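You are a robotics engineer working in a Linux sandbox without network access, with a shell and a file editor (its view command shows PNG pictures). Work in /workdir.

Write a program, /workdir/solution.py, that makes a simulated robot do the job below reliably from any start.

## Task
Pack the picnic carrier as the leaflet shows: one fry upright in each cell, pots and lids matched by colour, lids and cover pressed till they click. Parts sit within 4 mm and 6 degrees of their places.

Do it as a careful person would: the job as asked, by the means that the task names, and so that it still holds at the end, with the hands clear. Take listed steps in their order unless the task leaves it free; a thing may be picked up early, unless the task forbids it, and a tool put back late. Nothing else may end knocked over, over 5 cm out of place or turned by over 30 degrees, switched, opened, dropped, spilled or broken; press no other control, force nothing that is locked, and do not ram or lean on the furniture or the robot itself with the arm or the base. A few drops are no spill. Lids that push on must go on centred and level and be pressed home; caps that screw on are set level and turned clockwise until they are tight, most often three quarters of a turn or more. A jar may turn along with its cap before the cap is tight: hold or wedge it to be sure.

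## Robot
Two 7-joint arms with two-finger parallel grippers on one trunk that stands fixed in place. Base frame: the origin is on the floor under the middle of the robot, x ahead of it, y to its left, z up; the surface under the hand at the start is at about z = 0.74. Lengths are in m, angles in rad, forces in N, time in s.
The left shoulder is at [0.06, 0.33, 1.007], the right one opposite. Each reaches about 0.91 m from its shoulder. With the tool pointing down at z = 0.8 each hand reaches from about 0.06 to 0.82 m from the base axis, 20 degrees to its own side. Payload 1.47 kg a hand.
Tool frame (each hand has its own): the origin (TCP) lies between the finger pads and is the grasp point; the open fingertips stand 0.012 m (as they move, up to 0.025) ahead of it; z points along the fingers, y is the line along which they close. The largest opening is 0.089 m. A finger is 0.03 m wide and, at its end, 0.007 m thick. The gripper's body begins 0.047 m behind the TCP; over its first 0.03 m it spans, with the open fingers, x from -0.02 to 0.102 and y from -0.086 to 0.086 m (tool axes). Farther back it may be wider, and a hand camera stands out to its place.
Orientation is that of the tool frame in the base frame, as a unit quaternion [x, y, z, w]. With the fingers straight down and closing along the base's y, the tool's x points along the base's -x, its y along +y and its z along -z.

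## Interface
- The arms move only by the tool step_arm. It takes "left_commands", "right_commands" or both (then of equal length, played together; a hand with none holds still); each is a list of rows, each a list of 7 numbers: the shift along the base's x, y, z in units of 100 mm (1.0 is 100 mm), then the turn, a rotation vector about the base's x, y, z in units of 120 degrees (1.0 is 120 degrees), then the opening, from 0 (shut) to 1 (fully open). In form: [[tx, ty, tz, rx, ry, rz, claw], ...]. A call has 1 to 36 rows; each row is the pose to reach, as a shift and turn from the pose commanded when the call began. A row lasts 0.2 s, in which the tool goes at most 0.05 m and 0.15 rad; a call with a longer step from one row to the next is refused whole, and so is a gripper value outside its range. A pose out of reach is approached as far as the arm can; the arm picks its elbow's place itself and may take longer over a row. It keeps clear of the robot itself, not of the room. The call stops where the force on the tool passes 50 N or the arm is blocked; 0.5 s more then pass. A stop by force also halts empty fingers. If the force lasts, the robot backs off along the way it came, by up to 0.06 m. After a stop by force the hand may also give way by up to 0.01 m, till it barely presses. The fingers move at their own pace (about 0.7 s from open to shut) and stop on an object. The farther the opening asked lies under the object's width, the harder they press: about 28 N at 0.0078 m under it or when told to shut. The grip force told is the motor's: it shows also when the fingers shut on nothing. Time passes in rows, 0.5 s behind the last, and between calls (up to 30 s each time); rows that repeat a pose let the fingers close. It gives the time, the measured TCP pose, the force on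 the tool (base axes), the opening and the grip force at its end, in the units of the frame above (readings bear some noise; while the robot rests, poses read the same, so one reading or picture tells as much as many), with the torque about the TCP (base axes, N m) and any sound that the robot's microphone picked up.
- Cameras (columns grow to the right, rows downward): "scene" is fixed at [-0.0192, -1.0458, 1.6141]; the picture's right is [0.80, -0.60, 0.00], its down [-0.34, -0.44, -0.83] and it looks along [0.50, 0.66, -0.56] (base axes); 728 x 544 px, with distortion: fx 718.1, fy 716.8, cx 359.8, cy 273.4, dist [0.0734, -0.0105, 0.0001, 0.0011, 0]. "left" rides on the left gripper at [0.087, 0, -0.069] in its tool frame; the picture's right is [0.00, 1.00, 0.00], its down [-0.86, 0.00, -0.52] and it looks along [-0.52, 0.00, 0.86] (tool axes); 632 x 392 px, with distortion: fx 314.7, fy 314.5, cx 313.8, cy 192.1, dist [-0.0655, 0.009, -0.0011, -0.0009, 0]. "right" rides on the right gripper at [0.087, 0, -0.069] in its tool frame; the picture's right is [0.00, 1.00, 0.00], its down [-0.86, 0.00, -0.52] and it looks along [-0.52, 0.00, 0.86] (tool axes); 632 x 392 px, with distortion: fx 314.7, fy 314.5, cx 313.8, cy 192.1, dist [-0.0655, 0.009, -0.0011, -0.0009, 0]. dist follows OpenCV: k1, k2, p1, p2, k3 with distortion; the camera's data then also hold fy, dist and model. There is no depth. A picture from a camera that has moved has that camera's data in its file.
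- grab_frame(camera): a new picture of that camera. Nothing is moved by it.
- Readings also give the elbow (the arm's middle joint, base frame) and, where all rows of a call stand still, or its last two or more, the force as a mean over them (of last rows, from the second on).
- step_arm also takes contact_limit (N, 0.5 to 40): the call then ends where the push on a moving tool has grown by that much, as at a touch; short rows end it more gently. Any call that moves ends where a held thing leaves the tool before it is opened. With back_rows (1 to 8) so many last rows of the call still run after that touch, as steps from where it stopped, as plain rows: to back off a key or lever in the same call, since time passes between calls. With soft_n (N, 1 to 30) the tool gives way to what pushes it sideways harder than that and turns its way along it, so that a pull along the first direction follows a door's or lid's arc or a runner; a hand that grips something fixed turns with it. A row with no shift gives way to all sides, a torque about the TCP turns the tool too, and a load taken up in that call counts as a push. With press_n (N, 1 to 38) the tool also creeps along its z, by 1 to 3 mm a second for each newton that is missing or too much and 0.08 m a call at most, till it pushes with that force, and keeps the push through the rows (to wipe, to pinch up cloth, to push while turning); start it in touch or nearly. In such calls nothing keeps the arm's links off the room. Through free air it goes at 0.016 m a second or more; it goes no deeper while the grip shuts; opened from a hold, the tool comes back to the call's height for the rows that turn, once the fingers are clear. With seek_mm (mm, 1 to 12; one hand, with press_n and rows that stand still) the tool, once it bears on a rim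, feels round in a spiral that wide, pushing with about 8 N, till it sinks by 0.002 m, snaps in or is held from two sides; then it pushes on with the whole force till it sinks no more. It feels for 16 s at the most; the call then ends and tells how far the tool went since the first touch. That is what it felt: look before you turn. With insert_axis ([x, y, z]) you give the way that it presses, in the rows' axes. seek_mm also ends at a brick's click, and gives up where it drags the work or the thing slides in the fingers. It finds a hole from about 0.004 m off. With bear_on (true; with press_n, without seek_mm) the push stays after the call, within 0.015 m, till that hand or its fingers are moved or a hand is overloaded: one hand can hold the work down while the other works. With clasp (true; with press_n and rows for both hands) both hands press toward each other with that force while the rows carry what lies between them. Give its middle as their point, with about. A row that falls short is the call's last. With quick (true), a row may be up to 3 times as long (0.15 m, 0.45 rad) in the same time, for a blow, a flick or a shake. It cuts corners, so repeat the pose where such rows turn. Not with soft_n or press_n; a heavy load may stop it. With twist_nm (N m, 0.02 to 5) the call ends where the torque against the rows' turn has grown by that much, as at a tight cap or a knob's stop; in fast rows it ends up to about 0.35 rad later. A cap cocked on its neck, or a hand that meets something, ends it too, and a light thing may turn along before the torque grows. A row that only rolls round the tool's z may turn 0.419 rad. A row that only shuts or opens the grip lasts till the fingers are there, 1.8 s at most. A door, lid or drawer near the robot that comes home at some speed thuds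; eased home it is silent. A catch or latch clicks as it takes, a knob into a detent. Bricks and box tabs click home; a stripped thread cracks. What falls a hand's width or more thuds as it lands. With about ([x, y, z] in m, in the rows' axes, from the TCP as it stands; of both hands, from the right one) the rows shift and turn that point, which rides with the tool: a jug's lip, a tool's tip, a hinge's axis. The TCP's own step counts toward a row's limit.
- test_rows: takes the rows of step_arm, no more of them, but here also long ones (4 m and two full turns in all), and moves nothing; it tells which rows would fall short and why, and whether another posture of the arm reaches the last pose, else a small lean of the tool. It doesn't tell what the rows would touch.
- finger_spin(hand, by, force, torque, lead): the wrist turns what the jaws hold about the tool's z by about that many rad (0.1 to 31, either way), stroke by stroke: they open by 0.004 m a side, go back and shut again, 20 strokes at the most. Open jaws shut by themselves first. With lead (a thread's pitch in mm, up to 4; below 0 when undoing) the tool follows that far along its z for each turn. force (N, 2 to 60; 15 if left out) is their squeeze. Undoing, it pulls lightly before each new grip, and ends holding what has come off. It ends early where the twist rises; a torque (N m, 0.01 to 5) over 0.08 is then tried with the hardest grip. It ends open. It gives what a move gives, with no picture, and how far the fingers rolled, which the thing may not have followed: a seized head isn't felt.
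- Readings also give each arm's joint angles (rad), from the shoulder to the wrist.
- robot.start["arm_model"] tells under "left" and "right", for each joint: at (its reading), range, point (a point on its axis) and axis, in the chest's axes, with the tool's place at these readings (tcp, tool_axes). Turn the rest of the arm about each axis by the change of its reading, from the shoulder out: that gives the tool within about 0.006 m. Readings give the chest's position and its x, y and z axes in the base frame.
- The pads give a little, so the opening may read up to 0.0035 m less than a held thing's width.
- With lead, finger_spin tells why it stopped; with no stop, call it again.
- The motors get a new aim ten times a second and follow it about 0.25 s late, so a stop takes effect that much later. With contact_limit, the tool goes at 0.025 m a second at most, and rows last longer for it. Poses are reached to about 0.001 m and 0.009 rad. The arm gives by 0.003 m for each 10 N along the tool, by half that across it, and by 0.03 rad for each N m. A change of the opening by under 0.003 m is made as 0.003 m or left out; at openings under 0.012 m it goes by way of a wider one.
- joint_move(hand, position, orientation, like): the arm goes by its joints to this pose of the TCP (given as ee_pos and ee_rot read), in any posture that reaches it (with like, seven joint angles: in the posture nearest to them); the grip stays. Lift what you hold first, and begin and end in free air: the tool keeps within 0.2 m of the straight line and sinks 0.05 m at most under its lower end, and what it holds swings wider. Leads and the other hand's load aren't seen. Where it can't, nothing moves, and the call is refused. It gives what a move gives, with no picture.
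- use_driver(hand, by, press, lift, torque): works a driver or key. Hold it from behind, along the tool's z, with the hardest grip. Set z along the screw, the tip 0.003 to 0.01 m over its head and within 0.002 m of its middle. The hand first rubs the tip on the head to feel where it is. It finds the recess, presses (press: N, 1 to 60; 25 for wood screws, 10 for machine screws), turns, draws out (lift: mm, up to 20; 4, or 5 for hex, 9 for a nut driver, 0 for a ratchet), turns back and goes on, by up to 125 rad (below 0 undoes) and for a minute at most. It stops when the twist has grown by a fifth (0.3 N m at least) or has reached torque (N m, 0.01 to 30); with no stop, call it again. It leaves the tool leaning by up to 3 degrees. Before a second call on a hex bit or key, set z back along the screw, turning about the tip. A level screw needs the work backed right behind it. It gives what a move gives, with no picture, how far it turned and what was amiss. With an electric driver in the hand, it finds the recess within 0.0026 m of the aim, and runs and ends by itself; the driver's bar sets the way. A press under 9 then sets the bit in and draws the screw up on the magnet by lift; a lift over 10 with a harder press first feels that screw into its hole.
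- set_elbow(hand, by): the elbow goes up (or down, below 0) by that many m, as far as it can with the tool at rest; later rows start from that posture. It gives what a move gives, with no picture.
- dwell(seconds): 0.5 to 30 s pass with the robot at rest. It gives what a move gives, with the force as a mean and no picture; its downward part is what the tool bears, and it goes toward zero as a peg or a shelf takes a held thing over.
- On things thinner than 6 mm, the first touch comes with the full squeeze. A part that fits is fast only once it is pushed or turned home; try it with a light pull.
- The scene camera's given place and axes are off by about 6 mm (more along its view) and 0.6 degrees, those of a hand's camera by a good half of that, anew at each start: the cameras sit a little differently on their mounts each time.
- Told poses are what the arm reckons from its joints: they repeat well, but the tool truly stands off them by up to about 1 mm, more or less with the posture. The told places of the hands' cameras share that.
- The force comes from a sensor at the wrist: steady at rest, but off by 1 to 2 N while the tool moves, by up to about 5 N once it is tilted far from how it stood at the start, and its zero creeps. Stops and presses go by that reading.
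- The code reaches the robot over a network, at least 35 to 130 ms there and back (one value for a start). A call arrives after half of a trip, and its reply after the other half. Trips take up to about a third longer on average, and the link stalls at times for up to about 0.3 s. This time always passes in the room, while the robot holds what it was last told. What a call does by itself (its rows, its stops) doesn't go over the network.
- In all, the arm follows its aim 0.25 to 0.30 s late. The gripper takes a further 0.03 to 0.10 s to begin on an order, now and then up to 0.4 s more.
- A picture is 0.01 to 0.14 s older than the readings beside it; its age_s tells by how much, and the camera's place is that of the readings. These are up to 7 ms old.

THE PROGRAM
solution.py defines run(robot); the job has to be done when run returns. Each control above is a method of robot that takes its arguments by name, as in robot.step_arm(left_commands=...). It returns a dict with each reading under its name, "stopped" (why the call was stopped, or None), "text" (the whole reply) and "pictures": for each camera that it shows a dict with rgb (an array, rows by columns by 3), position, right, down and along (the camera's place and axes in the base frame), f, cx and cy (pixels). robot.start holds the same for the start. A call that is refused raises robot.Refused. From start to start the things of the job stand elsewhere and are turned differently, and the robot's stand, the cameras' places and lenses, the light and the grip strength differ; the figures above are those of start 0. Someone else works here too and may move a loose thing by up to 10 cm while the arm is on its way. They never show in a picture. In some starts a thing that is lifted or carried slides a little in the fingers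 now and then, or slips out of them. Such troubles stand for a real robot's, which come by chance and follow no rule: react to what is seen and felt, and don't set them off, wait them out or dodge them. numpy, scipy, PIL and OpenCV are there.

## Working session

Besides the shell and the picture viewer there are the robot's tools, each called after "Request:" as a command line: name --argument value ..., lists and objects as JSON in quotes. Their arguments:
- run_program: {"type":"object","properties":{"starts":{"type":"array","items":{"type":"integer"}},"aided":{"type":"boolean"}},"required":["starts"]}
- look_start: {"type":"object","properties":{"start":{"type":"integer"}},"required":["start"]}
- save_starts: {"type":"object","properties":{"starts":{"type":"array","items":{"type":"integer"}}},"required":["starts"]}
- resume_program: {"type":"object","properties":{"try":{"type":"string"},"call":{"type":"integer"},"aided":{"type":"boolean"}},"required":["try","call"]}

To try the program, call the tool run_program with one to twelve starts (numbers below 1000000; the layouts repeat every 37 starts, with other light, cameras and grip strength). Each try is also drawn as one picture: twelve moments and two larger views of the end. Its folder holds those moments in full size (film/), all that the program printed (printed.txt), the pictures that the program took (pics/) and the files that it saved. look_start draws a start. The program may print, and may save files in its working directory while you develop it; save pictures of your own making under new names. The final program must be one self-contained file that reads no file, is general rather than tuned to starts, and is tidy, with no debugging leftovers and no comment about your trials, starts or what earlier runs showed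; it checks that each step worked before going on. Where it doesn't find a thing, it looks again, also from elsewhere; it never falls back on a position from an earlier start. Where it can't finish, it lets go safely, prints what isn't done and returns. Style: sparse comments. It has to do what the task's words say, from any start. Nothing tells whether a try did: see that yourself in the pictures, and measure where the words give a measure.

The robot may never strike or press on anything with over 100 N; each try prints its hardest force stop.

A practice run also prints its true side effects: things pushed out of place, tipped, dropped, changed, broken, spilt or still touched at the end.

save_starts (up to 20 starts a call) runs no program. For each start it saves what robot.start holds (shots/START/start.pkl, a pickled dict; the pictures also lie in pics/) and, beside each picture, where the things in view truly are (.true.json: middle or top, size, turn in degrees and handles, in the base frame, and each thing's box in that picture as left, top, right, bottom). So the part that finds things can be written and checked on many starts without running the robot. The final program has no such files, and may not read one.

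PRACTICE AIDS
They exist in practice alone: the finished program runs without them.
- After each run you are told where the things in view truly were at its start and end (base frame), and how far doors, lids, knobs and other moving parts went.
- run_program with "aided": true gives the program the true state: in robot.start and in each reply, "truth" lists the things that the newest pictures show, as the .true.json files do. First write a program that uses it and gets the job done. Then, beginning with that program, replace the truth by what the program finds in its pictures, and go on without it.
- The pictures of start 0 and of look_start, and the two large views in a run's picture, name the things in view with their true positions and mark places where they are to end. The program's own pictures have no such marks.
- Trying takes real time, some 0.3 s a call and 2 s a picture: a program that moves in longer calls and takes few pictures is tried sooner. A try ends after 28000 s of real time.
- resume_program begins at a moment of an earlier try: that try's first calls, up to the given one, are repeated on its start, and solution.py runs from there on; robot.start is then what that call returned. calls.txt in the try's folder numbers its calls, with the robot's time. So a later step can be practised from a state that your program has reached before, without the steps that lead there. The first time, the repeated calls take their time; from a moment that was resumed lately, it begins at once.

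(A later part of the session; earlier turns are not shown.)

```bash
cd /workdir && cat src/30_arm.py src/40_plan.py
```

```text
# ---------------------------------------------------------------- arms

def tool(x, y, z, yaw, lean=0.0):
    """A tool pose with the camera toward yaw, leaning so that the camera rises."""
    return pose(x, y, z, yaw, -lean) @ pose(roll=180)


class Arm:
    def __init__(self, robot, side):
        self.robot, self.side, self.sign = robot, side, 1 if side == "left" else -1
        self.shoulder = np.array([60.0, 330 * self.sign, 1007])
        self.mount, self.grey, self.floor = np.eye(4), None, TABLE
        self.wish, self.load, self.hold = SPAN, None, 0.0
        self.read(robot.start)
        self.camera = inv(self.T) @ camera_pose(robot.start["pictures"][side])

    def read(self, reply):
        def get(key):
            return np.array(reply[f"{self.side}_{key}"], float)

        self.T = pose(*get("ee_pos") * 1000)
        self.T[:3, :3] = Rotation.from_quat(get("ee_rot")).as_matrix()
        self.width, self.joints = float(get("opening")) * 1000, get("joint angles")
        self.stopped = reply.get("stopped") or ""
        self.sounds = "".join(line for line in reply.get("text", "").splitlines() if line.startswith("heard"))

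    def look(self):
        view = View(self.robot.grab_frame(camera=self.side)["pictures"][self.side], self)
        self.T = view.tool
        return view

    def azimuth(self, points):
        return np.arctan2(points[..., 1] - self.shoulder[1], points[..., 0] - self.shoulder[0])

    def slack(self, tools):
        """How much farther the arm could stretch at these tool poses."""
        z = tools[..., :3, 2]
        flange = tools[..., :3, 3] - 246.7 * z - self.shoulder
        along = (flange * z).sum(-1)
        return 648.8 - np.hypot(along, norm(flange - along[..., None] * z, axis=-1) - 76)

    def bearing(self, tools):
        """The camera's bearing from straight outward; the wrist cannot roll through 180 degrees."""
        x, z = tools[..., :3, 0], tools[..., :3, 2]
        level = x[..., :2] + z[..., :2] * (x[..., 2] / (1 - z[..., 2]))[..., None]
        return (np.arctan2(level[..., 1], level[..., 0]) - self.azimuth(tools[..., :3, 3]) + np.pi) % (2 * np.pi) - np.pi

    def strain(self, tools):
        """How awkward tool poses are; infinite where they are out of reach."""
        slack = np.minimum(self.slack(tools), self.slack(pose(z=45) @ tools) + 4)
        bearing, lean = np.degrees(abs(self.bearing(tools))), np.degrees(np.arccos(np.clip(-tools[:, 2, 2], -1, 1)))
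        cost = (lean / 30) ** 2 + (np.maximum(30 - slack, 0) / 15) ** 2 + (np.maximum(bearing - 100, 0) / 35) ** 2
        return np.where((slack > 5) & (slack < 420) & (bearing < 150) & (abs(tools[:, 2, 1]) < 0.45), cost, np.inf)

    def within_reach(self, T, slack=6):
        inward = -np.array([np.cos(self.azimuth(T[:3, 3])), np.sin(self.azimuth(T[:3, 3]))])
        for _ in range(4):
            T = shifted(T, *inward * max(slack - self.slack(T), 0))
        return T

    def coordinates(self, T):
        """Place, swing of the tool from straight down, and unwound yaw."""
        axis, bearing = np.cross((0, 0, -1), T[:3, 2]), self.bearing(T)
        if T is self.T and abs(bearing) > 2.7:
            bearing += 2 * np.pi * round((self.sign * self.joints[6] - bearing) / (2 * np.pi))
        swing = axis[:2] / max(norm(axis), 1e-9) * np.arctan2(norm(axis), -T[2, 2])
        return np.r_[T[:3, 3], swing, bearing + self.azimuth(T[:3, 3])]

    @staticmethod
    def posed(c):
        T = tool(*c[:3], np.degrees(c[5]))
        T[:3, :3] = rot([c[3], c[4], 0]) @ T[:3, :3]
        return T

    def steps(self, poses, step, turn=0.13):
        """The way through the poses in steps no longer than given."""
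        way = [self.coordinates(self.T)]
        for goal in map(self.coordinates, poses):
            change = goal - way[-1]
            count = int(max(norm(change[:3]) / step, (norm(change[3:5]) + abs(change[5])) / turn)) + 1
            way += list(np.linspace(way[-1], goal, count + 1)[1:])
        return [self.posed(c) for c in way[1:]]

    def commands(self, poses):
        rows = [[*(T[:3, 3] - self.T[:3, 3]) / 100, *rotvec(T @ inv(self.T)) / np.radians(120), self.wish / SPAN] for T in poses]
        return {f"{self.side}_commands": [[float(v) for v in row] for row in rows]}

    def can(self, poses):
        """Whether the arm could go through the poses."""
        way = self.steps(poses, 150, 0.5)
        way = [way[i] for i in sorted({int(i) for i in np.linspace(0, len(way) - 1, 36)})]
        try:
            return "short" not in self.robot.test_rows(**self.commands(way))["text"]
        except self.robot.Refused:
            return False

    def play(self, poses, **options):
        try:
            self.read(self.robot.step_arm(**self.commands(poses), **options))
        except self.robot.Refused as refusal:
            raise Trouble(f"move refused: {refusal}") from None
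        if self.load and self.width < 0.45 * self.hold:
            raise Trouble(f"the {self.load.name} left the fingers")

    def go(self, *poses, step=45.0, touch=None):
        """Move through the poses. With touch (N), stop at a push that strong and return True."""
        way, limit = self.steps(poses, step), {"contact_limit": touch} if touch else {}
        way += way[-1:] * 2
        while way:
            count = 22 if len(way) > 24 else 24
            self.play(way[:count], **limit)
            if "left the tool" in self.stopped:
                nearest = np.argmin([norm(T[:3, 3] - self.T[:3, 3]) + 100 * norm(T[:3, :3] - self.T[:3, :3]) for T in way])
                way = self.steps(way[nearest:], step)
                continue
            if self.stopped and touch:
                return True
            if self.stopped or norm(self.T[:3, 3] - way[:count][-1][:3, 3]) > 8:
                raise Trouble(f"the {self.side} arm did not get there: {self.stopped}")
            way = way[count:]
        return False

    def settle(self, T, step=20.0):
        """Go to a pose and take out what is left of the error."""
        self.go(T, step=step)
        if norm(self.T[:3, 3] - T[:3, 3]) + 50 * norm(rotvec(T @ inv(self.T))) > 0.5:
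            self.go(T)

    def grip(self, opening):
        self.wish = min(opening, SPAN)
        self.play([self.T] * 2)

    def aiming(self, point, bearing, lean, distance):
        """A tool pose whose camera looks at a point."""
        T = tool(0, 0, 0, np.degrees(self.azimuth(np.array(point))) + bearing, lean)
        return self.within_reach(shifted(T, *(point - apply(T @ self.camera, [0, 0, distance]))), 25)


# ---------------------------------------------------------------- planning

CORNER, CELLS = np.array([100, -850]), (1100, 1700)


def cells_of(points):
    return tuple(np.clip(points[..., k] - CORNER[k] + 0.5, 0, CELLS[k] - 1).astype(np.int32) for k in (0, 1))


def widen(image, margin):
    for k in range(margin):
        image = cv2.dilate(image, cv2.getStructuringElement(cv2.MORPH_RECT if k % 2 else cv2.MORPH_CROSS, (3, 3)))
    return image


class Relief:
    """Heights of what stands on the table, on a 1 mm grid and widened by several margins."""

    def __init__(self, things, ground):
        height = np.zeros(CELLS, np.float32)
        for chunk in sorted((c for shape, T in things for c in shape.chunks(T)), key=lambda c: c[:, 2].max()):
            hull = cv2.convexHull(np.round((chunk[:, 1::-1] - CORNER[::-1]) * 8).astype(np.int32))
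            cv2.fillConvexPoly(height, hull, chunk[:, 2].max(), shift=3)
        self.maps = {0: np.maximum(height, ground)}
        for last, margin in ((0, 2), (2, 5), (5, 12)):
            self.maps[margin] = widen(self.maps[last], margin - last)

    def rise(self, tools, cloud, margin):
        """How far each tool pose would have to rise for a cloud on the tool to clear everything."""
        points = (tools[..., :3, :3] @ cloud.T).swapaxes(-1, -2) + tools[..., None, :3, 3]
        return (self.maps[margin][cells_of(points)] - points[..., 2]).max(-1)


@cache
def hand(opening, spacing=1):
    """Point clouds of the fingers and of the rest of the hand."""
    parts = gripper(opening)
    return (np.vstack([skin(p, spacing * (6 if k % 3 == 2 else 3)) for k, p in enumerate(parts[:6])]),
            np.vstack([skin(p, spacing * 9) for p in parts[6:]]))


Grips = namedtuple("Grips", "width tools costs")
Stop = namedtuple("Stop", "cost tool opening pose spot")
Plan = namedtuple("Plan", "cost arm width pick place")


def pinches(shape, width, half, z0, z1, at=np.eye(4), cost=0.0, least=4.0):
    """Grips, in a shape's frame, that close along y on the patch |x| < half, z0 < z < z1 of the frame at."""
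    patch = lattice(np.linspace(-half, half, int(half) + 1), [0], np.linspace(z0, z1, int(z1 - z0) + 1))
    weight, depth = apply(inv(at), shape.centre), tip_depth(width)
    tools, costs = [], []
    for pitch in range(0, 360, 15):
        R = pose(pitch=pitch)
        x, _, z = (patch @ R[:3, :3]).T
        wx, _, wz = weight @ R[:3, :3]
        for tip, side in product(z.min() + np.array([least, 5.5, 7, 8.3, 10, 12, 15, 18, 22, 27]), wx + np.arange(-48, 49, 3)):
            inset = np.minimum(tip - z, 15 - abs(x - side))
            if inset.max() >= least - 0.01:
                touched = inset > 0
                lever = np.hypot(x[touched].mean() - wx, 0.3 * (z[touched].mean() - wz))
                tools.append(at @ R @ pose(side, 0, tip - depth))
                costs.append(cost + 14 / inset.max() + 4 / np.sqrt(touched.sum() + 1) + (lever / 22) ** 2
                             + (tip - z.min()) / 60 + abs(x[touched].mean() - side) / 20)
    return Grips(width, np.array(tools), np.array(costs))


@cache
def grips_of(shape):
    across, along = pose(yaw=90), pose(0, 31, 31, roll=90)
    if shape in POTS.values():
        return [pinches(shape, 43.5, 0, 25, 41)]
    if shape in LIDS.values():
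        return [pinches(shape, 50.4, 0, 1, 11)]
    if shape in (LONG, SHORT):
        return [pinches(shape, 2.8, shape.half[0], 0, 50)]
    if shape is SHAKER:
        return [pinches(shape, 34, 0, 2, 65)]
    if shape is FRY:
        return [pinches(shape, 20, 8, 2, 74)]
    if shape is ICE:
        return [pinches(shape, 20.2, 24, 3, 59), pinches(shape, 54, 7, 3, 59, across, 1), pinches(shape, 62, 24, 24, 38, along, 1)]
    if shape is COVER:
        return [pinches(shape, 15.5, 36, 84, 103), pinches(shape, 77, 5, 84, 103, across, 2)]
    walls = [pinches(shape, 5, 47, 5, 50, pose(y=s * 31.8)) for s in (-1, 1)]
    walls += [pinches(shape, 5, 30, 5, 50, pose(x=s * 48.3) @ across, 1) for s in (-1, 1)]
    return [*walls, pinches(shape, 69, 48, 3, 49)]


def pokes(height):
    """Poses of the shut fingers whose lowest edge is 3 mm over a point on the z axis."""
    leans = [(yaw, lean) for yaw in range(0, 360, 30) for lean in (0, 12, 24, 36)]
    tools = [tool(0, 0, height + 3, yaw, lean) @ pose(15 * (lean > 0), 0, -tip_depth(0)) for yaw, lean in leans]
    return Grips(0.0, np.array(tools), np.array([lean / 12 for _, lean in leans]))


class Stops:
    """The tool poses at which grips meet a shape at one of several spots (pose, cost)."""

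    def __init__(self, arm, shape, grips, spots, relief, gaps):
        self.shape, self.width, self.relief, self.gaps = shape, grips.width, relief, gaps
        self.poses = np.array([T @ twin for T, _ in spots for twin in shape.twins])
        self.grip, self.pose = np.nonzero(grips.tools[:, :3, 2] @ self.poses[:, 2, :3].T < -0.48)
        self.tools = self.poses[self.pose] @ grips.tools[self.grip]
        self.costs = arm.strain(self.tools) + np.array([cost for _, cost in spots])[self.pose // len(shape.twins)]
        self.costs += 0.15 * abs(arm.bearing(self.tools) - arm.bearing(arm.T))
        for cloud, margin in zip(hand(round(self.width), 99), (0, 5)):
            fine = np.isfinite(self.costs)
            self.costs[fine] += np.where(relief.rise(self.tools[fine], cloud, margin) > -1.5 - margin, np.inf, 0)
        self.bounds = np.full(len(grips.tools), np.inf)
        np.minimum.at(self.bounds, self.grip, self.costs)

    def crowding(self, T, at, opening):
        fingers, body = hand(round(opening))
        fingers = np.vstack([fingers, hand(round(self.width), 2)[0]])
        if self.relief.rise(T, fingers, 0) > -1.5 or self.relief.rise(T, body, 5) > -5:
            return np.inf
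        whole = np.vstack([*hand(round(opening), 2), hand(round(self.width) + 3, 2)[0] + (0, 0, 1.5)])
        if self.shape.hides(at, apply(T, whole), T[:3, 3] + (0, 0, 1e6), clear=True).any():
            return np.inf
        return np.dot([self.relief.rise(T, fingers, 2) > -1.5, self.relief.rise(T, fingers, 5) > -1.5,
                       self.relief.rise(T, body, 12) > -12], [2, 0.6, 1.2])

    def best(self, grip):
        best = Stop(np.inf, None, None, None, None)
        for i in sorted(np.nonzero((self.grip == grip) & np.isfinite(self.costs))[0], key=self.costs.__getitem__):
            for k, gap in enumerate(self.gaps):
                if self.costs[i] + k < best.cost:
                    opening, at = float(np.clip(self.width + gap, 13 * (gap > 0), SPAN)), self.poses[self.pose[i]]
                    stop = Stop(self.costs[i] + k + self.crowding(self.tools[i], at, opening), self.tools[i], opening, at,
                                self.pose[i] // len(self.shape.twins))
                    best = min(best, stop, key=lambda s: s.cost)
        return best


WIDE, NARROW = (15, 8), (8, 4)


def plans(arms, shape, starts, goals, relief):
    """Ways to take a shape at one of the starts to one of the goals, the best first."""
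    trials, found = [], []
    for arm, grips in product(arms, grips_of(shape)):
        pick = Stops(arm, shape, grips, starts, relief, WIDE)
        usable = np.isfinite(pick.bounds)
        if usable.any():
            place = Stops(arm, shape, Grips(grips.width, grips.tools[usable], None), goals, relief, NARROW)
            trials += [(grips.costs[g] + pick.bounds[g] + place.bounds[k], grips.costs[g], arm, pick, g, place, k)
                       for k, g in enumerate(np.nonzero(usable)[0]) if np.isfinite(place.bounds[k])]
    for bound, cost, arm, pick, g, place, k in sorted(trials, key=lambda t: t[0])[:1200]:
        if found and bound > min(plan.cost for plan in found):
            break
        last = place.best(k)
        first = pick.best(g) if np.isfinite(last.cost) else last
        if np.isfinite(first.cost):
            found.append(Plan(cost + first.cost + last.cost, arm, pick.width, first, last))
    return sorted(found, key=lambda plan: plan.cost)


def route(arm, goal, relief, cloud, cruise):
    """Poses on an arch over everything between the tool and its goal, with the cloud no lower than cruise midway."""
    start, end = arm.coordinates(arm.T), arm.coordinates(goal)
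    length = norm(end[:2] - start[:2])
    share = np.linspace(0, 1, int(max(length / 20, (abs(end[5] - start[5]) + norm(end[3:5] - start[3:5])) / 0.12)) + 2)
    tools = np.array([arm.posed(start + (end - start) * s) for s in share])
    for _ in range(3):
        low = np.array([apply(T, cloud)[:, 2].min() for T in tools])
        midway = np.where(np.minimum(share, 1 - share) * length > 70, cruise - low, 0)
        need = tools[:, 2, 3] + np.maximum.reduce([relief.rise(tools, cloud, 12) + 12, midway, 0 * low])
        tools[:, 2, 3] = arch(need)
        tools = np.array([arm.within_reach(T, 4) for T in tools])
    return [*tools, goal]


def arch(heights):
    """The lowest concave curve over the heights."""
    out, index = heights.copy(), np.arange(len(heights))
    for i, j in combinations(index, 2):
        out[i:j] = np.maximum(out[i:j], np.interp(index[i:j], (i, j), heights[[i, j]]))
    return out
```

```bash
cd /workdir && cat src/50_scene.py dev/hooks.py dev/build.py
```

```text
# ---------------------------------------------------------------- the things on the table

WORKSPACE = 300, 1020, -650, 650
FOUND = 0.45


class Thing:
    """A thing whose pose is kept relative to what carries it; seats are its places in its home's frame."""

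    def __init__(self, name, shape, home=None, seats=(), entry=26, drops=(0,)):
        self.name, self.shape, self.home, self.seats, self.entry, self.drops = name, shape, home, seats, entry, drops
        self.carrier = self.local = self.seat = self.last = None
        self.clicked = False

    @property
    def T(self):
        return self.local if self.local is None or self.carrier is None else self.carrier.T @ self.local

    def put(self, T, carrier=None):
        self.carrier, self.local = carrier, T if carrier is None else inv(carrier.T) @ T

    def lose(self):
        self.last = apply(self.T, self.shape.centre) if self.T is not None else self.last
        self.carrier = self.local = self.seat = None

    def rides(self, other):
        return self is other or isinstance(self.carrier, Thing) and self.carrier.rides(other)


def around(point, reach):
    return point[0] - reach, point[0] + reach, point[1] - reach, point[1] + reach


class Scene:
    """Where everything is, as far as the pictures tell."""

    def __init__(self):
        self.base, self.leaflet = Thing("base", BASE), Thing("leaflet", LEAFLET)
        self.tray, self.rack = Thing("tray", TRAY), Thing("rack", RACK)
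        self.pots = [Thing(f"{colour} pot", POTS[colour], self.base, [pose(x, 37, 6)]) for colour, x in RINGS.items()]
        self.lids = [Thing(f"{colour} lid", LIDS[colour], pot, [pose(z=36)], 11, [3.5]) for colour, pot in zip(RINGS, self.pots)]
        self.ice = Thing("ice pack", ICE, self.base, [pose(53.5, -3.5, 6)])
        self.shaker = Thing("shaker", SHAKER, self.base, [pose(53.5, -40.5, 6)])
        self.holder = Thing("holder", HOLDER, self.base, [pose(-30, -27.5, 6)])
        self.long = Thing("long divider", LONG, self.holder, [pose(z=3)], 52)
        grooves = [pose(x, 0, 3, 90) for x in (-16.5, 16.5)]
        self.shorts = [Thing("short divider", SHORT, self.holder, grooves, 55, [10, 14, 18]) for _ in grooves]
        cells = [pose(1.02 * x, 1.04 * y, 3) for x in (0, -33, 33) for y in (-16.5, 16.5)]
        self.fries = [Thing("fry", FRY, self.holder, cells, 56, [0, 6, 12, 20]) for _ in cells]
        self.cover = Thing("cover", COVER, self.base, [pose(z=16)], 18, [2])
        self.parts = [*self.pots, *self.lids, self.ice, self.shaker, self.holder, self.long, *self.shorts, *self.fries, self.cover]
        self.things = [self.base, self.leaflet, self.tray, self.rack, *self.parts]
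        self.floor = TABLE
        self.bare = self.clutter = np.zeros(CELLS, bool)

    def others(self, thing=None):
        return [(t.shape, t.T) for t in self.things if t.T is not None and t is not thing]

    def relief(self, without=None):
        things = [(t.shape, t.T) for t in self.things if t.T is not None and not (without and t.rides(without))]
        return Relief(things, np.float32(self.floor) + np.float32(100) * self.clutter)

    def find(self, thing, views, area, rests=None, floor=0.0, loose=False):
        stances = [thing.shape.resting(rest, self.floor + floor) for rest in rests or thing.shape.rests[:1]]
        others = [(t.shape, t.T) for t in self.things if t.T is not None and not t.rides(thing)]
        T, q = search(thing.shape, views, others, area, stances, loose)
        if q > (0.55 if thing is self.base else 0.38 if thing is self.cover else FOUND):
            thing.put(T)
            return True
        return False

    def find_all(self, views):
        """Look for everything that has no pose yet; returns what is still missing."""
        for thing in (self.leaflet, self.cover, self.tray, self.holder, self.rack, self.ice, self.shaker, *self.pots, *self.lids):
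            if thing.T is None:
                self.find(thing, views, WORKSPACE)
        for fry in self.fries:
            if fry.T is None and self.tray.T is not None and self.find(fry, views, around(self.tray.T[:3, 3], 115), floor=12.5):
                fry.put(fry.T, self.tray)
        if self.long.T is None and self.rack.T is not None:
            def support(T):
                at = T @ pose(0, 40, 6)
                return fit(LONG, at, best_views(LONG, at, views), self.others(), freedom((0.3, 2, 1), (0, 0, 1), at))[1]

            self.rack.put(max((self.rack.T @ twin for twin in RACK.twins), key=support))
            for divider, y in zip((self.long, *self.shorts), (40, 0, -40)):
                divider.put(self.rack.T @ pose(0, y, 6), self.rack)
        return [thing for thing in self.things if thing.T is None]

    def chart(self, views):
        """Map the bare table top, and what stands on it without being part of the job."""
        xs, ys = (CORNER[k] + np.arange(2, CELLS[k], 4) for k in (0, 1))
        grid = np.stack(np.meshgrid(xs, ys, self.floor, indexing="ij"), -1)[:, :, 0]
        plain = np.any([(v.lookup(v.colour("table", 1), uv) > 128) & v.sees(uv) for v in views for uv in [v.project(grid)]], 0)
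        known = widen(Relief(self.others(), np.float32(0)).maps[12][2::4, 2::4], 5) > 0
        deep = np.nonzero(plain[:, abs(ys - self.base.T[1, 3]) < 300].mean(1) > 0.2)[0]
        wide = np.nonzero(plain[deep].mean(0) > 0.2)[0]
        top = np.zeros(plain.shape, np.uint8)
        top[deep[0] + 2:deep[-1], wide[0] + 2:wide[-1] - 2] = 1
        bare = top * cv2.morphologyEx((plain | known).astype(np.uint8), cv2.MORPH_CLOSE, np.ones((3, 3)))
        clutter = cv2.morphologyEx(top - bare, cv2.MORPH_OPEN, np.ones((7, 7)))
        self.bare, self.clutter = (np.kron(m, np.ones((4, 4), np.uint8)) > 0 for m in (bare, clutter))

    def refit(self, thing, views, shift=4.0, turn=4.0):
        """Adjust a thing's pose to the pictures; returns whether they show it there."""
        T, shape = thing.T, thing.shape
        if thing.carrier is self.rack:
            spread = freedom((2, 1.5, 1), (3, 0, 2), T)
        elif abs(T[2, :3]).max() < 0.99 and shape.spin or 0.15 < abs(T[2, 2]) < 0.99:
            spread = freedom(shift, 2 * turn)
        else:
            spread = freedom((shift, shift, 1.2), (0.3, 0.3, turn))
        if thing.carrier is None and abs(apply(T, shape.corners)[:, 2].min() - self.floor) < 4:
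            T = shape.resting(T, self.floor)
        T, q = fit(shape, T, views, self.others(thing), spread)
        if q > 0.8 * FOUND:
            thing.put(T, thing.carrier)
        return q > 0.8 * FOUND

    def shown(self, thing, views):
        """The largest share of a thing's outline that one of the pictures should show."""
        points = apply(thing.T, thing.shape.corners[thing.shape.corners[:, 2] > 2])
        return max(view.visible(points, self.others(thing)).mean() for view in views)

    def follow(self, thing, views):
        """Refit a thing, or find where it has been moved to; returns whether either worked."""
        if self.refit(thing, views, *((6, 4) if thing.carrier is None else (3, 3))):
            return True
        if thing.seat is not None:
            return False
        low, level = apply(thing.T, thing.shape.corners)[:, 2].min(), self.stance(thing)
        area = around(apply(thing.T, thing.shape.centre), 125)
        return self.find(thing, views, area, [level]) or low > self.floor + 4 and self.find(thing, views, area, [level], low - self.floor)

    @staticmethod
    def stance(thing):
        return max(thing.shape.rests, key=lambda rest: rest[2, :3] @ thing.T[2, :3] if thing.shape.spin else rest[2, 2] * thing.T[2, 2])

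    def update(self, views, point, reach=230):
        """Bring the things that stand on the table near a point up to date."""
        for thing in self.things:
            if thing.carrier is None and thing.T is not None and thing is not self.leaflet:
                if norm(apply(thing.T, thing.shape.centre)[:2] - point[:2]) < reach and self.shown(thing, views) > 0.7:
                    self.follow(thing, views)

    def spots(self, thing):
        """Where a thing may be let go in its home: (seat, height over it, cost)."""
        taken = [other.seat for other in self.parts if other is not thing and other.seats is thing.seats]
        return [(k, drop, 0.12 * (drop - thing.drops[0]) + 0.8 * (k > 1))
                for k in range(len(thing.seats)) if k not in taken for drop in thing.drops]

    def parking(self, thing):
        """Poses on the bare table in which a thing can be gripped anew."""
        relief = self.relief(thing)
        free = self.bare & (relief.maps[0] < self.floor + 1)
        room = cv2.distanceTransform(free.astype(np.uint8), cv2.DIST_L2, 5)[::10, ::10] - norm(thing.shape.half[:2])
        xs, ys = np.meshgrid(*(CORNER[k] + np.arange(0, CELLS[k], 10) for k in (0, 1)), indexing="ij")
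        poses = []
        for x, y in (thing.T[:2, 3], (500, 0)):
            merit = np.minimum(room, 70) - 0.15 * np.hypot(xs - x, ys - y) - 1e3 * (room < 14)
            i = np.unravel_index(merit.argmax(), merit.shape)
            for rest in thing.shape.rests if merit[i] > -500 else ():
                for yaw in range(0, 360, 45) if thing.shape.spin or abs(rest[2, 2]) < 0.5 else [0]:
                    T = thing.shape.resting(pose(yaw=yaw) @ rest, self.floor)
                    poses.append(shifted(T, *(np.array([xs[i], ys[i]]) - apply(T, thing.shape.centre)[:2])))
        return poses




# ================================================================ DEV HOOKS
import time as _time, pickle as _pickle, traceback as _tb, sys as _sys
_LOG = open('log.txt', 'w'); _META = []; _N = [0]; _T0 = _time.time(); _TRUTH = [None]; _JOB = [None]
def _log(*a): print('[%d %.0fs]' % (_N[0], _time.time() - _T0), *a, file=_LOG, flush=True)
def _show(T): return 'None' if T is None else '(%.1f %.1f %.1f yaw %.1f tilt %.1f)' % (*T[:3, 3], np.degrees(np.arctan2(T[1, 0], T[0, 0])), min(angle(T[:3, 2], np.array([0, 0, 1.])), 999))
def _name(shape): return next((k for k, v in globals().items() if v is shape), None) or shape.colour + ('pot' if shape in POTS.values() else 'lid')
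def _lean(arm, T): return 'lean %.0f bear %.0f slack %.0f' % (angle(T[:3, 2], np.array([0, 0, -1.])), np.degrees(arm.bearing(T)), arm.slack(T))
class _Robot:
    def __init__(s, r): s.r = r; s.start = r.start; s.Refused = r.Refused
    def __getattr__(s, k):
        def f(**kw):
            _N[0] += 1
            out = getattr(s.r, k)(**kw)
            if out.get('truth'): _TRUTH[0] = out['truth']
            if k == 'test_rows' and 'short' in out['text']: _log('  test:', out['text'][:200])
            if k == 'step_arm':
                d = 'left' if 'left_commands' in kw else 'right'
                if out['stopped'] or 'heard' in out['text'] or 'short' in out['text'] or VERBOSE:
                    _log('    step', d, len(kw[d + '_commands']), (np.array(out[d + '_ee_pos']) * 1000).round(1), 'F', out[d + '_wrist_force'], 'w', out[d + '_opening'], out[d + '_gripper_force'], 'q', np.round(out[d + '_joint angles'], 1), (out['stopped'] or '')[:70], [l[:110] for l in out['text'].split('\n') if l.startswith('heard') or 'short' in l])
            return out
        return f
VERBOSE = False
_look = Arm.look
def look(s):
    v = _look(s); v.n = _N[0]
    _META.append(dict(n=v.n, side=s.side, told=v.told, tool=v.tool, K=v.K, opening=v.opening, mount=s.mount, grey=s.grey, truth=_TRUTH[0], q=s.joints, things=[(t.name, _name(t.shape), t.T) for t in _JOB[0].things]))
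    return v
Arm.look = look
_FITS = []
_fit = fit
def fit(shape, T, views, others, spread):
    U, q = _fit(shape, T, views, others, spread)
    who = _sys._getframe(1).f_code.co_name
    if who in ('check_grip',) or who == 'refit' and _sys._getframe(2).f_code.co_name != 'search' and _sys._getframe(1).f_locals.get('self') is not None:
        d = inv(views[-1].tool)[:3, :3] @ (apply(U, shape.centre) - apply(T, shape.centre)) if who == 'check_grip' else apply(U, shape.centre) - apply(T, shape.centre)
        e = ''
        if _TRUTH[0]:
            c = min((np.array(t['centre']) * 1000 - apply(U, shape.centre) for t in _TRUTH[0] if 'centre' in t), key=norm, default=None)
            if c is not None and norm(c) < 15: e = 'err ' + str((-c).round(1))
        r = np.degrees(rotvec(U @ inv(T))); r = views[-1].tool[:3, :3].T @ r if who == 'check_grip' else r
        _log('   ', who, _name(shape), 'q %.2f' % q, 'd', d.round(1), 'r', r.round(1), e)
        _FITS.append(dict(who=who, shape=_name(shape), T=T, U=U, q=q, views=[v.n for v in views], others=[(_name(s), t) for s, t in others], spread=spread))
    return U, q
_search = search
def search(shape, views, others, area, stances, loose=False):
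    T, q = _search(shape, views, others, area, stances, loose)
    _log('   search', _name(shape), len(views), len(stances), 'q %.2f' % q, _show(T))
    if T is not None: _FITS.append(dict(who='search', shape=_name(shape), T=T, U=T, q=q, views=[v.n for v in best_views(shape, T, views)], others=[(_name(s), t) for s, t in others], spread=None))
    return T, q
def _wrap(cls, name, before=None, after=None):
    f = getattr(cls, name)
    def g(s, *a, **k):
        if before: _log(before(s, *a, **k))
        t = _time.time()
        out = f(s, *a, **k)
        if after: _log(after(s, out, *a, **k), '%.1fs' % (_time.time() - t))
        return out
    setattr(cls, name, g)
def _plan(p): return '%s cost %.1f w %.0f pick[%.1f %s open %.0f] place[%.1f %s open %.0f spot %d]' % (p.arm.side, p.cost, p.width, p.pick.cost, _lean(p.arm, p.pick.tool), p.pick.opening, p.place.cost, _lean(p.arm, p.place.tool), p.place.opening, p.place.spot)
_wrap(Job, 'pack', lambda s, t: 'PACK ' + t.name + ' ' + _show(t.T), lambda s, o, t: 'PACKED %s %s' % (t.name, o))
_wrap(Job, 'choose', None, lambda s, o, t: '  plan ' + _plan(o[0][0]) + (' PARK ' + _show(o[1]) if o[1] is not None else ''))
_wrap(Job, 'take', None, lambda s, o, *a: '  took w %.1f q %s' % (o[0].width, o[0].joints.round(1)))
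_wrap(Job, 'placing', None, lambda s, o, a, *r: '   placing ' + ('NONE' if o.tool is None else '%.1f %s spot %d' % (o.cost, _lean(a, o.tool), o.spot)))
_wrap(Job, 'descend', None, lambda s, o, a, *r: '   descend short %.1f %s' % (o, a.sounds))
_wrap(Job, 'press', None, lambda s, o, t, f: '  press %d proud %.1f clicked %s' % (f, o, t.clicked))
_wrap(Job, 'inspect', None, lambda s, o, t: '  inspect %s local %s' % (o, _show(t.local)))
_wrap(Job, 'recover', lambda s, t: 'RECOVER ' + t.name)
_wrap(Job, 'let_go', lambda s: 'TROUBLE ' + str(_sys.exc_info()[1]))
_wrap(Job, 'draw_near', None, lambda s, o: 'DRAWN base ' + _show(s.base.T))
_wrap(Job, 'survey', None, lambda s, o: 'SURVEY floors %s base %s missing %s' % ([round(a.floor, 1) for a in s.arms], _show(s.base.T), [t.name for t in s.things if t.T is None]))
_init = Job.__init__
def init(s, robot): _init(s, robot); _JOB[0] = s
Job.__init__ = init
_run = run
def run(robot):
    try: _run(_Robot(robot))
    except Exception: _log(_tb.format_exc()); print(_tb.format_exc()[-600:])
    j = _JOB[0]
    cv2.imwrite('chart.png', (j.bare * 100 + j.clutter * 255 + (j.relief().maps[0] > j.floor + 1) * ~j.clutter * 80).astype(np.uint8)[::-2, ::-2])
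    _pickle.dump(dict(meta=_META, fits=_FITS, mounts={a.side: a.mount for a in j.arms}, grey={a.side: a.grey for a in j.arms}), open('dev.pkl', 'wb'))
    _log('END')
import glob,sys
src=''.join(open(f).read() for f in sorted(glob.glob('/workdir/src/*.py'))).rstrip()+'\n'
open('/workdir/tmp/lib.py','w').write(src)
if __name__=='__main__':
    open('/workdir/solution.py','w').write(src+(open('/workdir/dev/hooks.py').read()+''.join('\n'+a.replace('\\n','\n') for a in sys.argv[2:])+'\n' if sys.argv[1:2]==['dev'] else ''))
```

```bash
cd /workdir && cat src/60_job.py
```

```text
# ---------------------------------------------------------------- the job

def cloud_of(arm):
    """Points on the hand and on what it holds, in the tool frame."""
    cloud = [*hand(round(arm.width), 2), hand(round(arm.wish if not arm.load else arm.width), 2)[0]]
    if arm.load:
        low, high = arm.load.shape.centre - arm.load.shape.half, arm.load.shape.centre + arm.load.shape.half
        cloud.append(apply(arm.load.local, skin([(low[0], high[0], low[1], high[1], z) for z in (low[2], high[2])], 9)))
    return np.vstack(cloud)


class Job(Scene):
    def __init__(self, robot):
        super().__init__()
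        self.arms = [Arm(robot, "left"), Arm(robot, "right")]
        self.active = None

    # moving

    def use(self, arm):
        if self.active not in (None, arm):
            self.park(self.active)
        self.active, self.floor = arm, arm.floor

    def park(self, arm):
        self.travel(arm, tool(330, 400 * arm.sign, 1060, 0))
        self.active = None

    def clear_of(self, arm, T):
        """The pose T, raised until the hand and its load are clear of everything."""
        relief = self.relief(arm.load)
        for _ in range(2):
            T = arm.within_reach(shifted(T, z=max(relief.rise(T, cloud_of(arm), 12) + 12, 0)), 4)
        return T

    def travel(self, arm, goal):
        """Rise clear of everything and move over it to a clear pose at or above the goal."""
        start = self.clear_of(arm, arm.T)
        if start[2, 3] > arm.T[2, 3] + 2:
            arm.go(arm.within_reach(shifted(arm.T, z=min(40, start[2, 3] - arm.T[2, 3])), 2), start, step=25)
        cruise = self.floor + (20 if arm.load else 115)
        arm.go(*route(arm, self.clear_of(arm, goal), self.relief(arm.load), cloud_of(arm), cruise), step=30 if arm.load else 45)

    def descend(self, arm, T, touch, slow=8):
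        """Go down to T until something is touched; returns how far short of T the tool stopped."""
        def above(height):
            return shifted(T, z=height)

        height = arm.T[2, 3] - T[2, 3]
        if norm(arm.T[:2, 3] - T[:2, 3]) + 50 * norm(rotvec(T @ inv(arm.T))) > 0.4:
            arm.settle(arm.within_reach(above(height), 1))
        ways = [([arm.within_reach(above(h), 1) for h in np.linspace(height, slow, 4)[1:]], 5)] if height > slow + 3 else []
        for way, step in ways + [([T], 2)] * (slow > 0):
            if arm.go(*way, step=step, touch=touch):
                break
        return arm.T[2, 3] - T[2, 3]

    # looking

    def sweep_table(self, shift=0):
        views = []
        for arm in self.arms:
            if self.active:
                self.park(self.active)
            for x, y in (540, 380), (720, 350), (720, 40), (540, 70):
                T = tool(0, 0, 0, 0, 31)
                point = np.array([x - shift, (y + 2 * shift) * arm.sign, TABLE])
                arm.go(arm.within_reach(shifted(T, *(point - apply(T @ arm.camera, [0, 0, 410])))))
                views.append(arm.look())
            arm.grey = table_grey(views[-4:]) if arm.grey is None else arm.grey
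            arm.go(tool(330, 400 * arm.sign, 1060, 0))
        return views

    def survey(self):
        for arm in self.arms[::-1]:
            arm.go(shifted(arm.T, z=max(1050 - arm.T[2, 3], 0)), tool(330, 400 * arm.sign, 1060, 0))
        views = self.sweep_table()
        if not self.find(self.base, views, WORKSPACE):
            views += self.sweep_table(50)
            if not self.find(self.base, views, WORKSPACE):
                raise Trouble("the base is not to be seen")
        self.find(self.leaflet, views, WORKSPACE)
        self.clutter = np.zeros(CELLS, bool)
        for arm in self.arms:
            self.use(arm)
            close = []
            for bearing, lean in (110, 0), (0, 15), (-80, 0), (-145, 0):
                self.travel(arm, arm.aiming(apply(self.base.T, BASE.centre), arm.sign * bearing, lean, 280))
                close.append(arm.look())
            T, _ = calibrate(arm, close, self.base.T, [])
            self.base.put(T)
            arm.floor = T[2, 3]
        for view in views:
            view.cache.clear()
        self.floor = np.mean([arm.floor for arm in self.arms])
        if self.find_all(views):
            views += self.sweep_table(50)
            for thing in self.find_all(views):
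                thing.last = self.base.T[:3, 3]
        self.chart(views)

    def circle(self, point, distance=260):
        """Pictures of a point from three sides."""
        arm = self.active if self.active and self.active.load else min(self.arms, key=lambda a: norm(point - a.shoulder))
        self.use(arm)
        views = []
        for bearing, lean in (-100, 0), (0, 5), (100, 0):
            self.travel(arm, arm.aiming(np.r_[point[:2], self.floor + 20], bearing, lean, distance))
            views.append(arm.look())
        return views

    def recover(self, thing):
        """Find a thing that is not where it was thought to be."""
        rests = thing.shape.rests
        for wide in False, True:
            views = self.sweep_table() if wide else self.circle(thing.last, 300)
            self.update(views, thing.last)
            area = WORKSPACE if wide else around(thing.last, 190)
            if self.find(thing, views, area, rests):
                return
            for floor in 8, 25, 50:
                if self.find(thing, views, around(thing.last, 130), rests, floor, loose=True):
                    return
        raise Trouble(f"the {thing.name} is not to be seen")

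    def check_home(self, thing, view):
        """Refit what a thing is to go into."""
        if not self.follow(self.base, [view]):
            views = self.circle(self.base.T[:3, 3], 330)
            if not self.follow(self.base, views):
                raise Trouble("the base is not to be seen")
        elif thing.home is not self.base:
            self.refit(thing.home, [view], 1.5, 1.5)

    def check_grip(self, arm, view):
        """Refit the held thing in the fingers."""
        thing, tried = arm.load, []
        for shift, turn in (3, 5), (12, 22):
            spread = freedom((shift, 0.5, shift), (0.6, turn, 0.6), arm.T)
            tried.append(fit(thing.shape, thing.T, [view], self.others(thing), spread))
            if tried[0][1] > 0.6:
                break
        T, q = tried[0] if tried[0][1] > tried[-1][1] - 0.06 else tried[-1]
        if q > 0.3:
            thing.put(T, arm)

    # handling

    def starts(self, thing):
        """Poses in which a thing can be gripped; a divider in its rack gives way by tilting."""
        if thing.carrier is not self.rack:
            return [(thing.T, 0.0)]
        return [(thing.T @ pose(z=44, roll=tilt) @ pose(z=-44), 3 * (tilt != 0) + (tilt / 5) ** 2) for tilt in range(-24, 25, 4)]

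    def goals(self, thing):
        return [(thing.home.T @ thing.seats[k] @ pose(z=drop), cost) for k, drop, cost in self.spots(thing)]

    def choose(self, thing):
        """The best way to move a thing, and the pose to park it in if it cannot go home in one move."""
        relief, starts, goals = self.relief(thing), self.starts(thing), self.goals(thing)
        direct = plans(self.arms, thing.shape, starts, goals, relief)
        if direct:
            return direct, None
        options = []
        for T in self.parking(thing):
            there = plans(self.arms, thing.shape, starts, [(T, 0)], relief)
            if there and apart(thing.shape, T, thing.T) > 15:
                onward = plans(self.arms, thing.shape, [(T, 0)], goals, relief)
                tilt = angle(T[:3, 2], goals[0][0][:3, 2])
                options.append((there[0].cost + (onward[0].cost if onward else 100 + tilt + 20 * RANDOM.random()), there, T))
        if not options:
            raise Trouble(f"no grip on the {thing.name}")
        return min(options, key=lambda option: option[0])[1:]

    def vantage(self, thing, T):
        """A pose behind a grip from which the camera sees the thing."""
        ahead = apply(inv(T) @ thing.T, thing.shape.centre)[2]
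        return T @ pose(z=ahead - 55 - 1.1 * thing.shape.radius)

    def take(self, thing, choose):
        """Look at a thing and grip it by the plan that choose gives."""
        seen_from = None
        for _ in range(5):
            options, parked = choose(thing)
            plan = next((p for p in options[:6] if p.arm.can([self.vantage(thing, p.pick.tool), p.pick.tool])), options[0])
            arm, vantage = plan.arm, self.vantage(thing, plan.pick.tool)
            if seen_from is not None and arm is self.active and norm(vantage[:3, 3] - seen_from[:3, 3]) < 45:
                break
            self.use(arm)
            arm.wish, views = plan.pick.opening, []
            if thing.shape in (LONG, SHORT):
                aside = min((vantage @ pose(y=y) for y in (-75, 75)), key=lambda T: norm(T[:3, 3] - arm.shoulder))
                self.travel(arm, aside)
                views.append(arm.look())
            self.travel(arm, vantage)
            views.append(arm.look())
            seen_from, before = vantage, thing.T
            self.update(views, arm.T[:3, 3])
            if not self.follow(thing, views):
                thing.lose()
                raise Trouble(f"the {thing.name} is not where it was")
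            if apart(thing.shape, before, thing.T) > 12:
                seen_from = None
        arm.wish = plan.pick.opening
        self.travel(arm, plan.pick.tool)
        if self.descend(arm, plan.pick.tool, 5) > 2:
            raise Trouble(f"something is in the way of the {thing.name}")
        arm.grip(0)
        if not max(0.45 * plan.width, plan.width - 4) < arm.width < plan.width + 4:
            arm.grip(plan.pick.opening)
            raise Trouble(f"the grip on the {thing.name} missed")
        leaving = plan.pick.pose[:3, 2] if thing.carrier is self.rack else np.array([0, 0, 1])
        thing.put(arm.T @ inv(plan.pick.tool) @ plan.pick.pose, arm)
        arm.load, arm.hold, thing.seat, thing.clicked = thing, arm.width, None, False
        return arm, leaving, parked

    def placing(self, arm, goals, gaps=NARROW):
        """How to bring the held thing to one of the goals with the grip as it is."""
        thing = arm.load
        grips = Grips(arm.width, inv(thing.local)[None], None)
        return Stops(arm, thing.shape, grips, goals, self.relief(thing), gaps).best(0)

    def release(self, arm, opening, T, carrier=None):
        thing, arm.load = arm.load, None
        arm.grip(opening)
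        thing.put(T, carrier)

    def set_down(self, arm, T):
        """Stand the held thing on the table in the pose T."""
        stop = self.placing(arm, [(T, 0)])
        if stop.tool is None:
            stop = self.placing(arm, [(T, 0) for T in self.parking(arm.load)])
        if stop.tool is None:
            raise Trouble(f"no place to put the {arm.load.name} down")
        self.travel(arm, stop.tool)
        self.descend(arm, shifted(stop.tool, z=-6), 3, 14)
        self.release(arm, stop.opening, stop.pose)

    def insert(self, arm):
        """Bring the held thing home; returns whether it went in."""
        thing = arm.load
        spots, nudges = self.spots(thing), [(0, 0), (0, 0), (1.3, 0), (-1.3, 0), (0, 1.3), (0, -1.3)]
        stop = self.placing(arm, self.goals(thing))
        for _ in range(4):
            if stop.tool is None:
                return False
            self.travel(arm, stop.tool)
            view = arm.look()
            self.check_grip(arm, view)
            self.check_home(thing, view)
            stop = self.placing(arm, self.goals(thing))
            if stop.tool is not None and norm(stop.tool[:2, 3] - arm.T[:2, 3]) + 100 * norm(rotvec(stop.tool @ inv(arm.T))) < 14:
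                break
        else:
            return False
        seat, drop, _ = spots[stop.spot]
        goal = inv(thing.home.T) @ stop.pose

        def target(x=0, y=0):
            return thing.home.T @ shifted(goal, x, y) @ inv(thing.local)

        for nudge in nudges:
            hover = shifted(target(), z=thing.entry - drop)
            if arm.T[2, 3] > hover[2, 3] + 4:
                self.descend(arm, hover, 5, 0)
            view = arm.look()
            self.check_grip(arm, view)
            self.check_home(thing, view)
            if norm(target()[:2, 3] - arm.T[:2, 3]) > 8:
                return self.insert(arm)
            short = self.descend(arm, shifted(target(*nudge), z=-2.5), 4) - 2.5
            thing.clicked |= bool(arm.sounds)
            if short + drop < (25 if thing.shape in (FRY, SHORT) else drop + 2.5):
                self.release(arm, stop.opening, thing.home.T @ shifted(goal, z=-drop), thing.home)
                thing.seat = seat
                return True
            arm.go(arm.within_reach(shifted(arm.T, z=max(thing.entry - drop - short, 6)), 1), step=15)
        return False

    def press(self, thing, force):
        """Press on the middle of a thing's top; returns how high that stood when first touched."""
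        height = thing.shape.centre[2] + thing.shape.half[2]
        grips, relief, stops = pokes(height), self.relief(thing), []
        for arm in self.arms:
            options = Stops(arm, thing.shape, grips, [(thing.T, 0)], relief, [0])
            stops += [(options.best(g), grips.costs[g] + 6 * (arm is not self.active), arm)
                      for g in np.argsort(options.bounds + grips.costs)[:6]]
        stop, _, arm = min(stops, key=lambda s: s[0].cost + s[1])
        if stop.tool is None:
            raise Trouble(f"the {thing.name} cannot be reached")
        self.use(arm)
        self.travel(arm, shifted(stop.tool, z=thing.drops[-1] + 15))
        arm.grip(0)
        proud = self.descend(arm, shifted(stop.tool, z=-18), force, 24) - 15
        thing.clicked |= bool(arm.sounds)
        arm.go(arm.within_reach(shifted(stop.tool, z=12), 1), step=10)
        return proud

    def inspect(self, thing):
        """Whether a picture shows a thing at its seat."""
        arm = self.active
        self.travel(arm, self.vantage(thing, arm.T))
        view = arm.look()
        self.check_home(thing, view)
        return self.refit(thing, [view], 2, 2)

    def pack(self, thing):
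        for _ in range(7):
            try:
                if thing.T is None:
                    self.recover(thing)
                if thing.seat is None:
                    arm, leaving, parked = self.take(thing, self.choose)
                    arm.go(shifted(arm.T, *14 * leaving), step=10)
                    if parked is not None or not self.insert(arm):
                        self.set_down(arm, self.parking(thing)[0] if parked is None else parked)
                        continue
                if thing.shape is SHORT:
                    self.press(thing, 10)
                elif thing in (*self.lids, self.cover):
                    for force in 22, 32:
                        self.press(thing, force)
                        if thing.clicked:
                            break
                self.inspect(thing)
                return True
            except Trouble as trouble:
                print(trouble)
                self.let_go()
        return False

    def let_go(self):
        for arm in self.arms:
            thing = arm.load
            if thing and arm.width < 0.45 * arm.hold:
                arm.load = None
                thing.lose()
            elif thing:
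                self.descend(arm, shifted(arm.T, z=-200), 3, 0)
                self.release(arm, arm.width + 10, thing.T)
                self.travel(arm, arm.T)
                thing.lose()

    def draw_near(self):
        """Slide the carrier by its holder toward the arm that serves the rack, if it stands at the end of its reach."""
        arm = min(self.arms, key=lambda a: norm(self.long.T[:3, 3] - a.shoulder))
        centre = self.holder.T[:3, 3]
        if arm.slack(tool(*centre[:2], self.floor + 140, 0)) > 12:
            return
        relief, rim = self.relief(self.base), apply(self.base.T, pieces(outline(91, 72, 0), 6)[:, :3])
        free = self.bare & (relief.maps[12] < self.floor + 1)
        shifts = [length * np.array([np.cos(a), np.sin(a), 0]) for length in range(20, 260, 10)
                  for a in arm.azimuth(centre) + np.pi + np.radians(np.arange(-75, 76, 15))]
        crowded = (~free[cells_of(rim)]).sum()
        shifts = [s for s in shifts if max((~free[cells_of(rim + s * k)]).sum() for k in np.linspace(0.1, 1, 14)) <= crowded]
        if not shifts:
            return
        shift = max(shifts, key=lambda s: min(arm.slack(tool(*(centre + s)[:2], self.floor + 140, 0)), 45) - 0.1 * norm(s))

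        def choose(holder):
            options = plans(self.arms, HOLDER, [(holder.T, 0)], [(holder.T, 0)], self.relief(holder))
            options = [p for p in options if np.isfinite(p.arm.strain(shifted(p.pick.tool, *shift)[None])[0])]
            if not options:
                raise Trouble("no grip on the holder")
            return options, None

        seat = self.holder.local
        arm = self.take(self.holder, choose)[0]
        arm.load, self.holder.seat = None, 0
        self.holder.carrier, self.holder.local = self.base, seat
        start = arm.T
        arm.go(shifted(start, *shift), step=5, touch=18)
        self.base.put(shifted(self.base.T, *(arm.T - start)[:3, 3]))
        arm.grip(arm.width + 10)
        self.inspect(self.holder)

    def work(self):
        self.survey()
        for thing in (*self.pots, *self.lids, self.ice, self.shaker, self.holder):
            self.pack(thing)
        self.draw_near()
        for thing in (self.long, *self.shorts):
            self.pack(thing)
        for fry in sorted(self.fries, key=lambda f: 0 if f.T is None else f.T[0, 3]):
            self.pack(fry)
        self.pack(self.cover)
        self.park(self.active)


def run(robot):
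    Job(robot).work()
```

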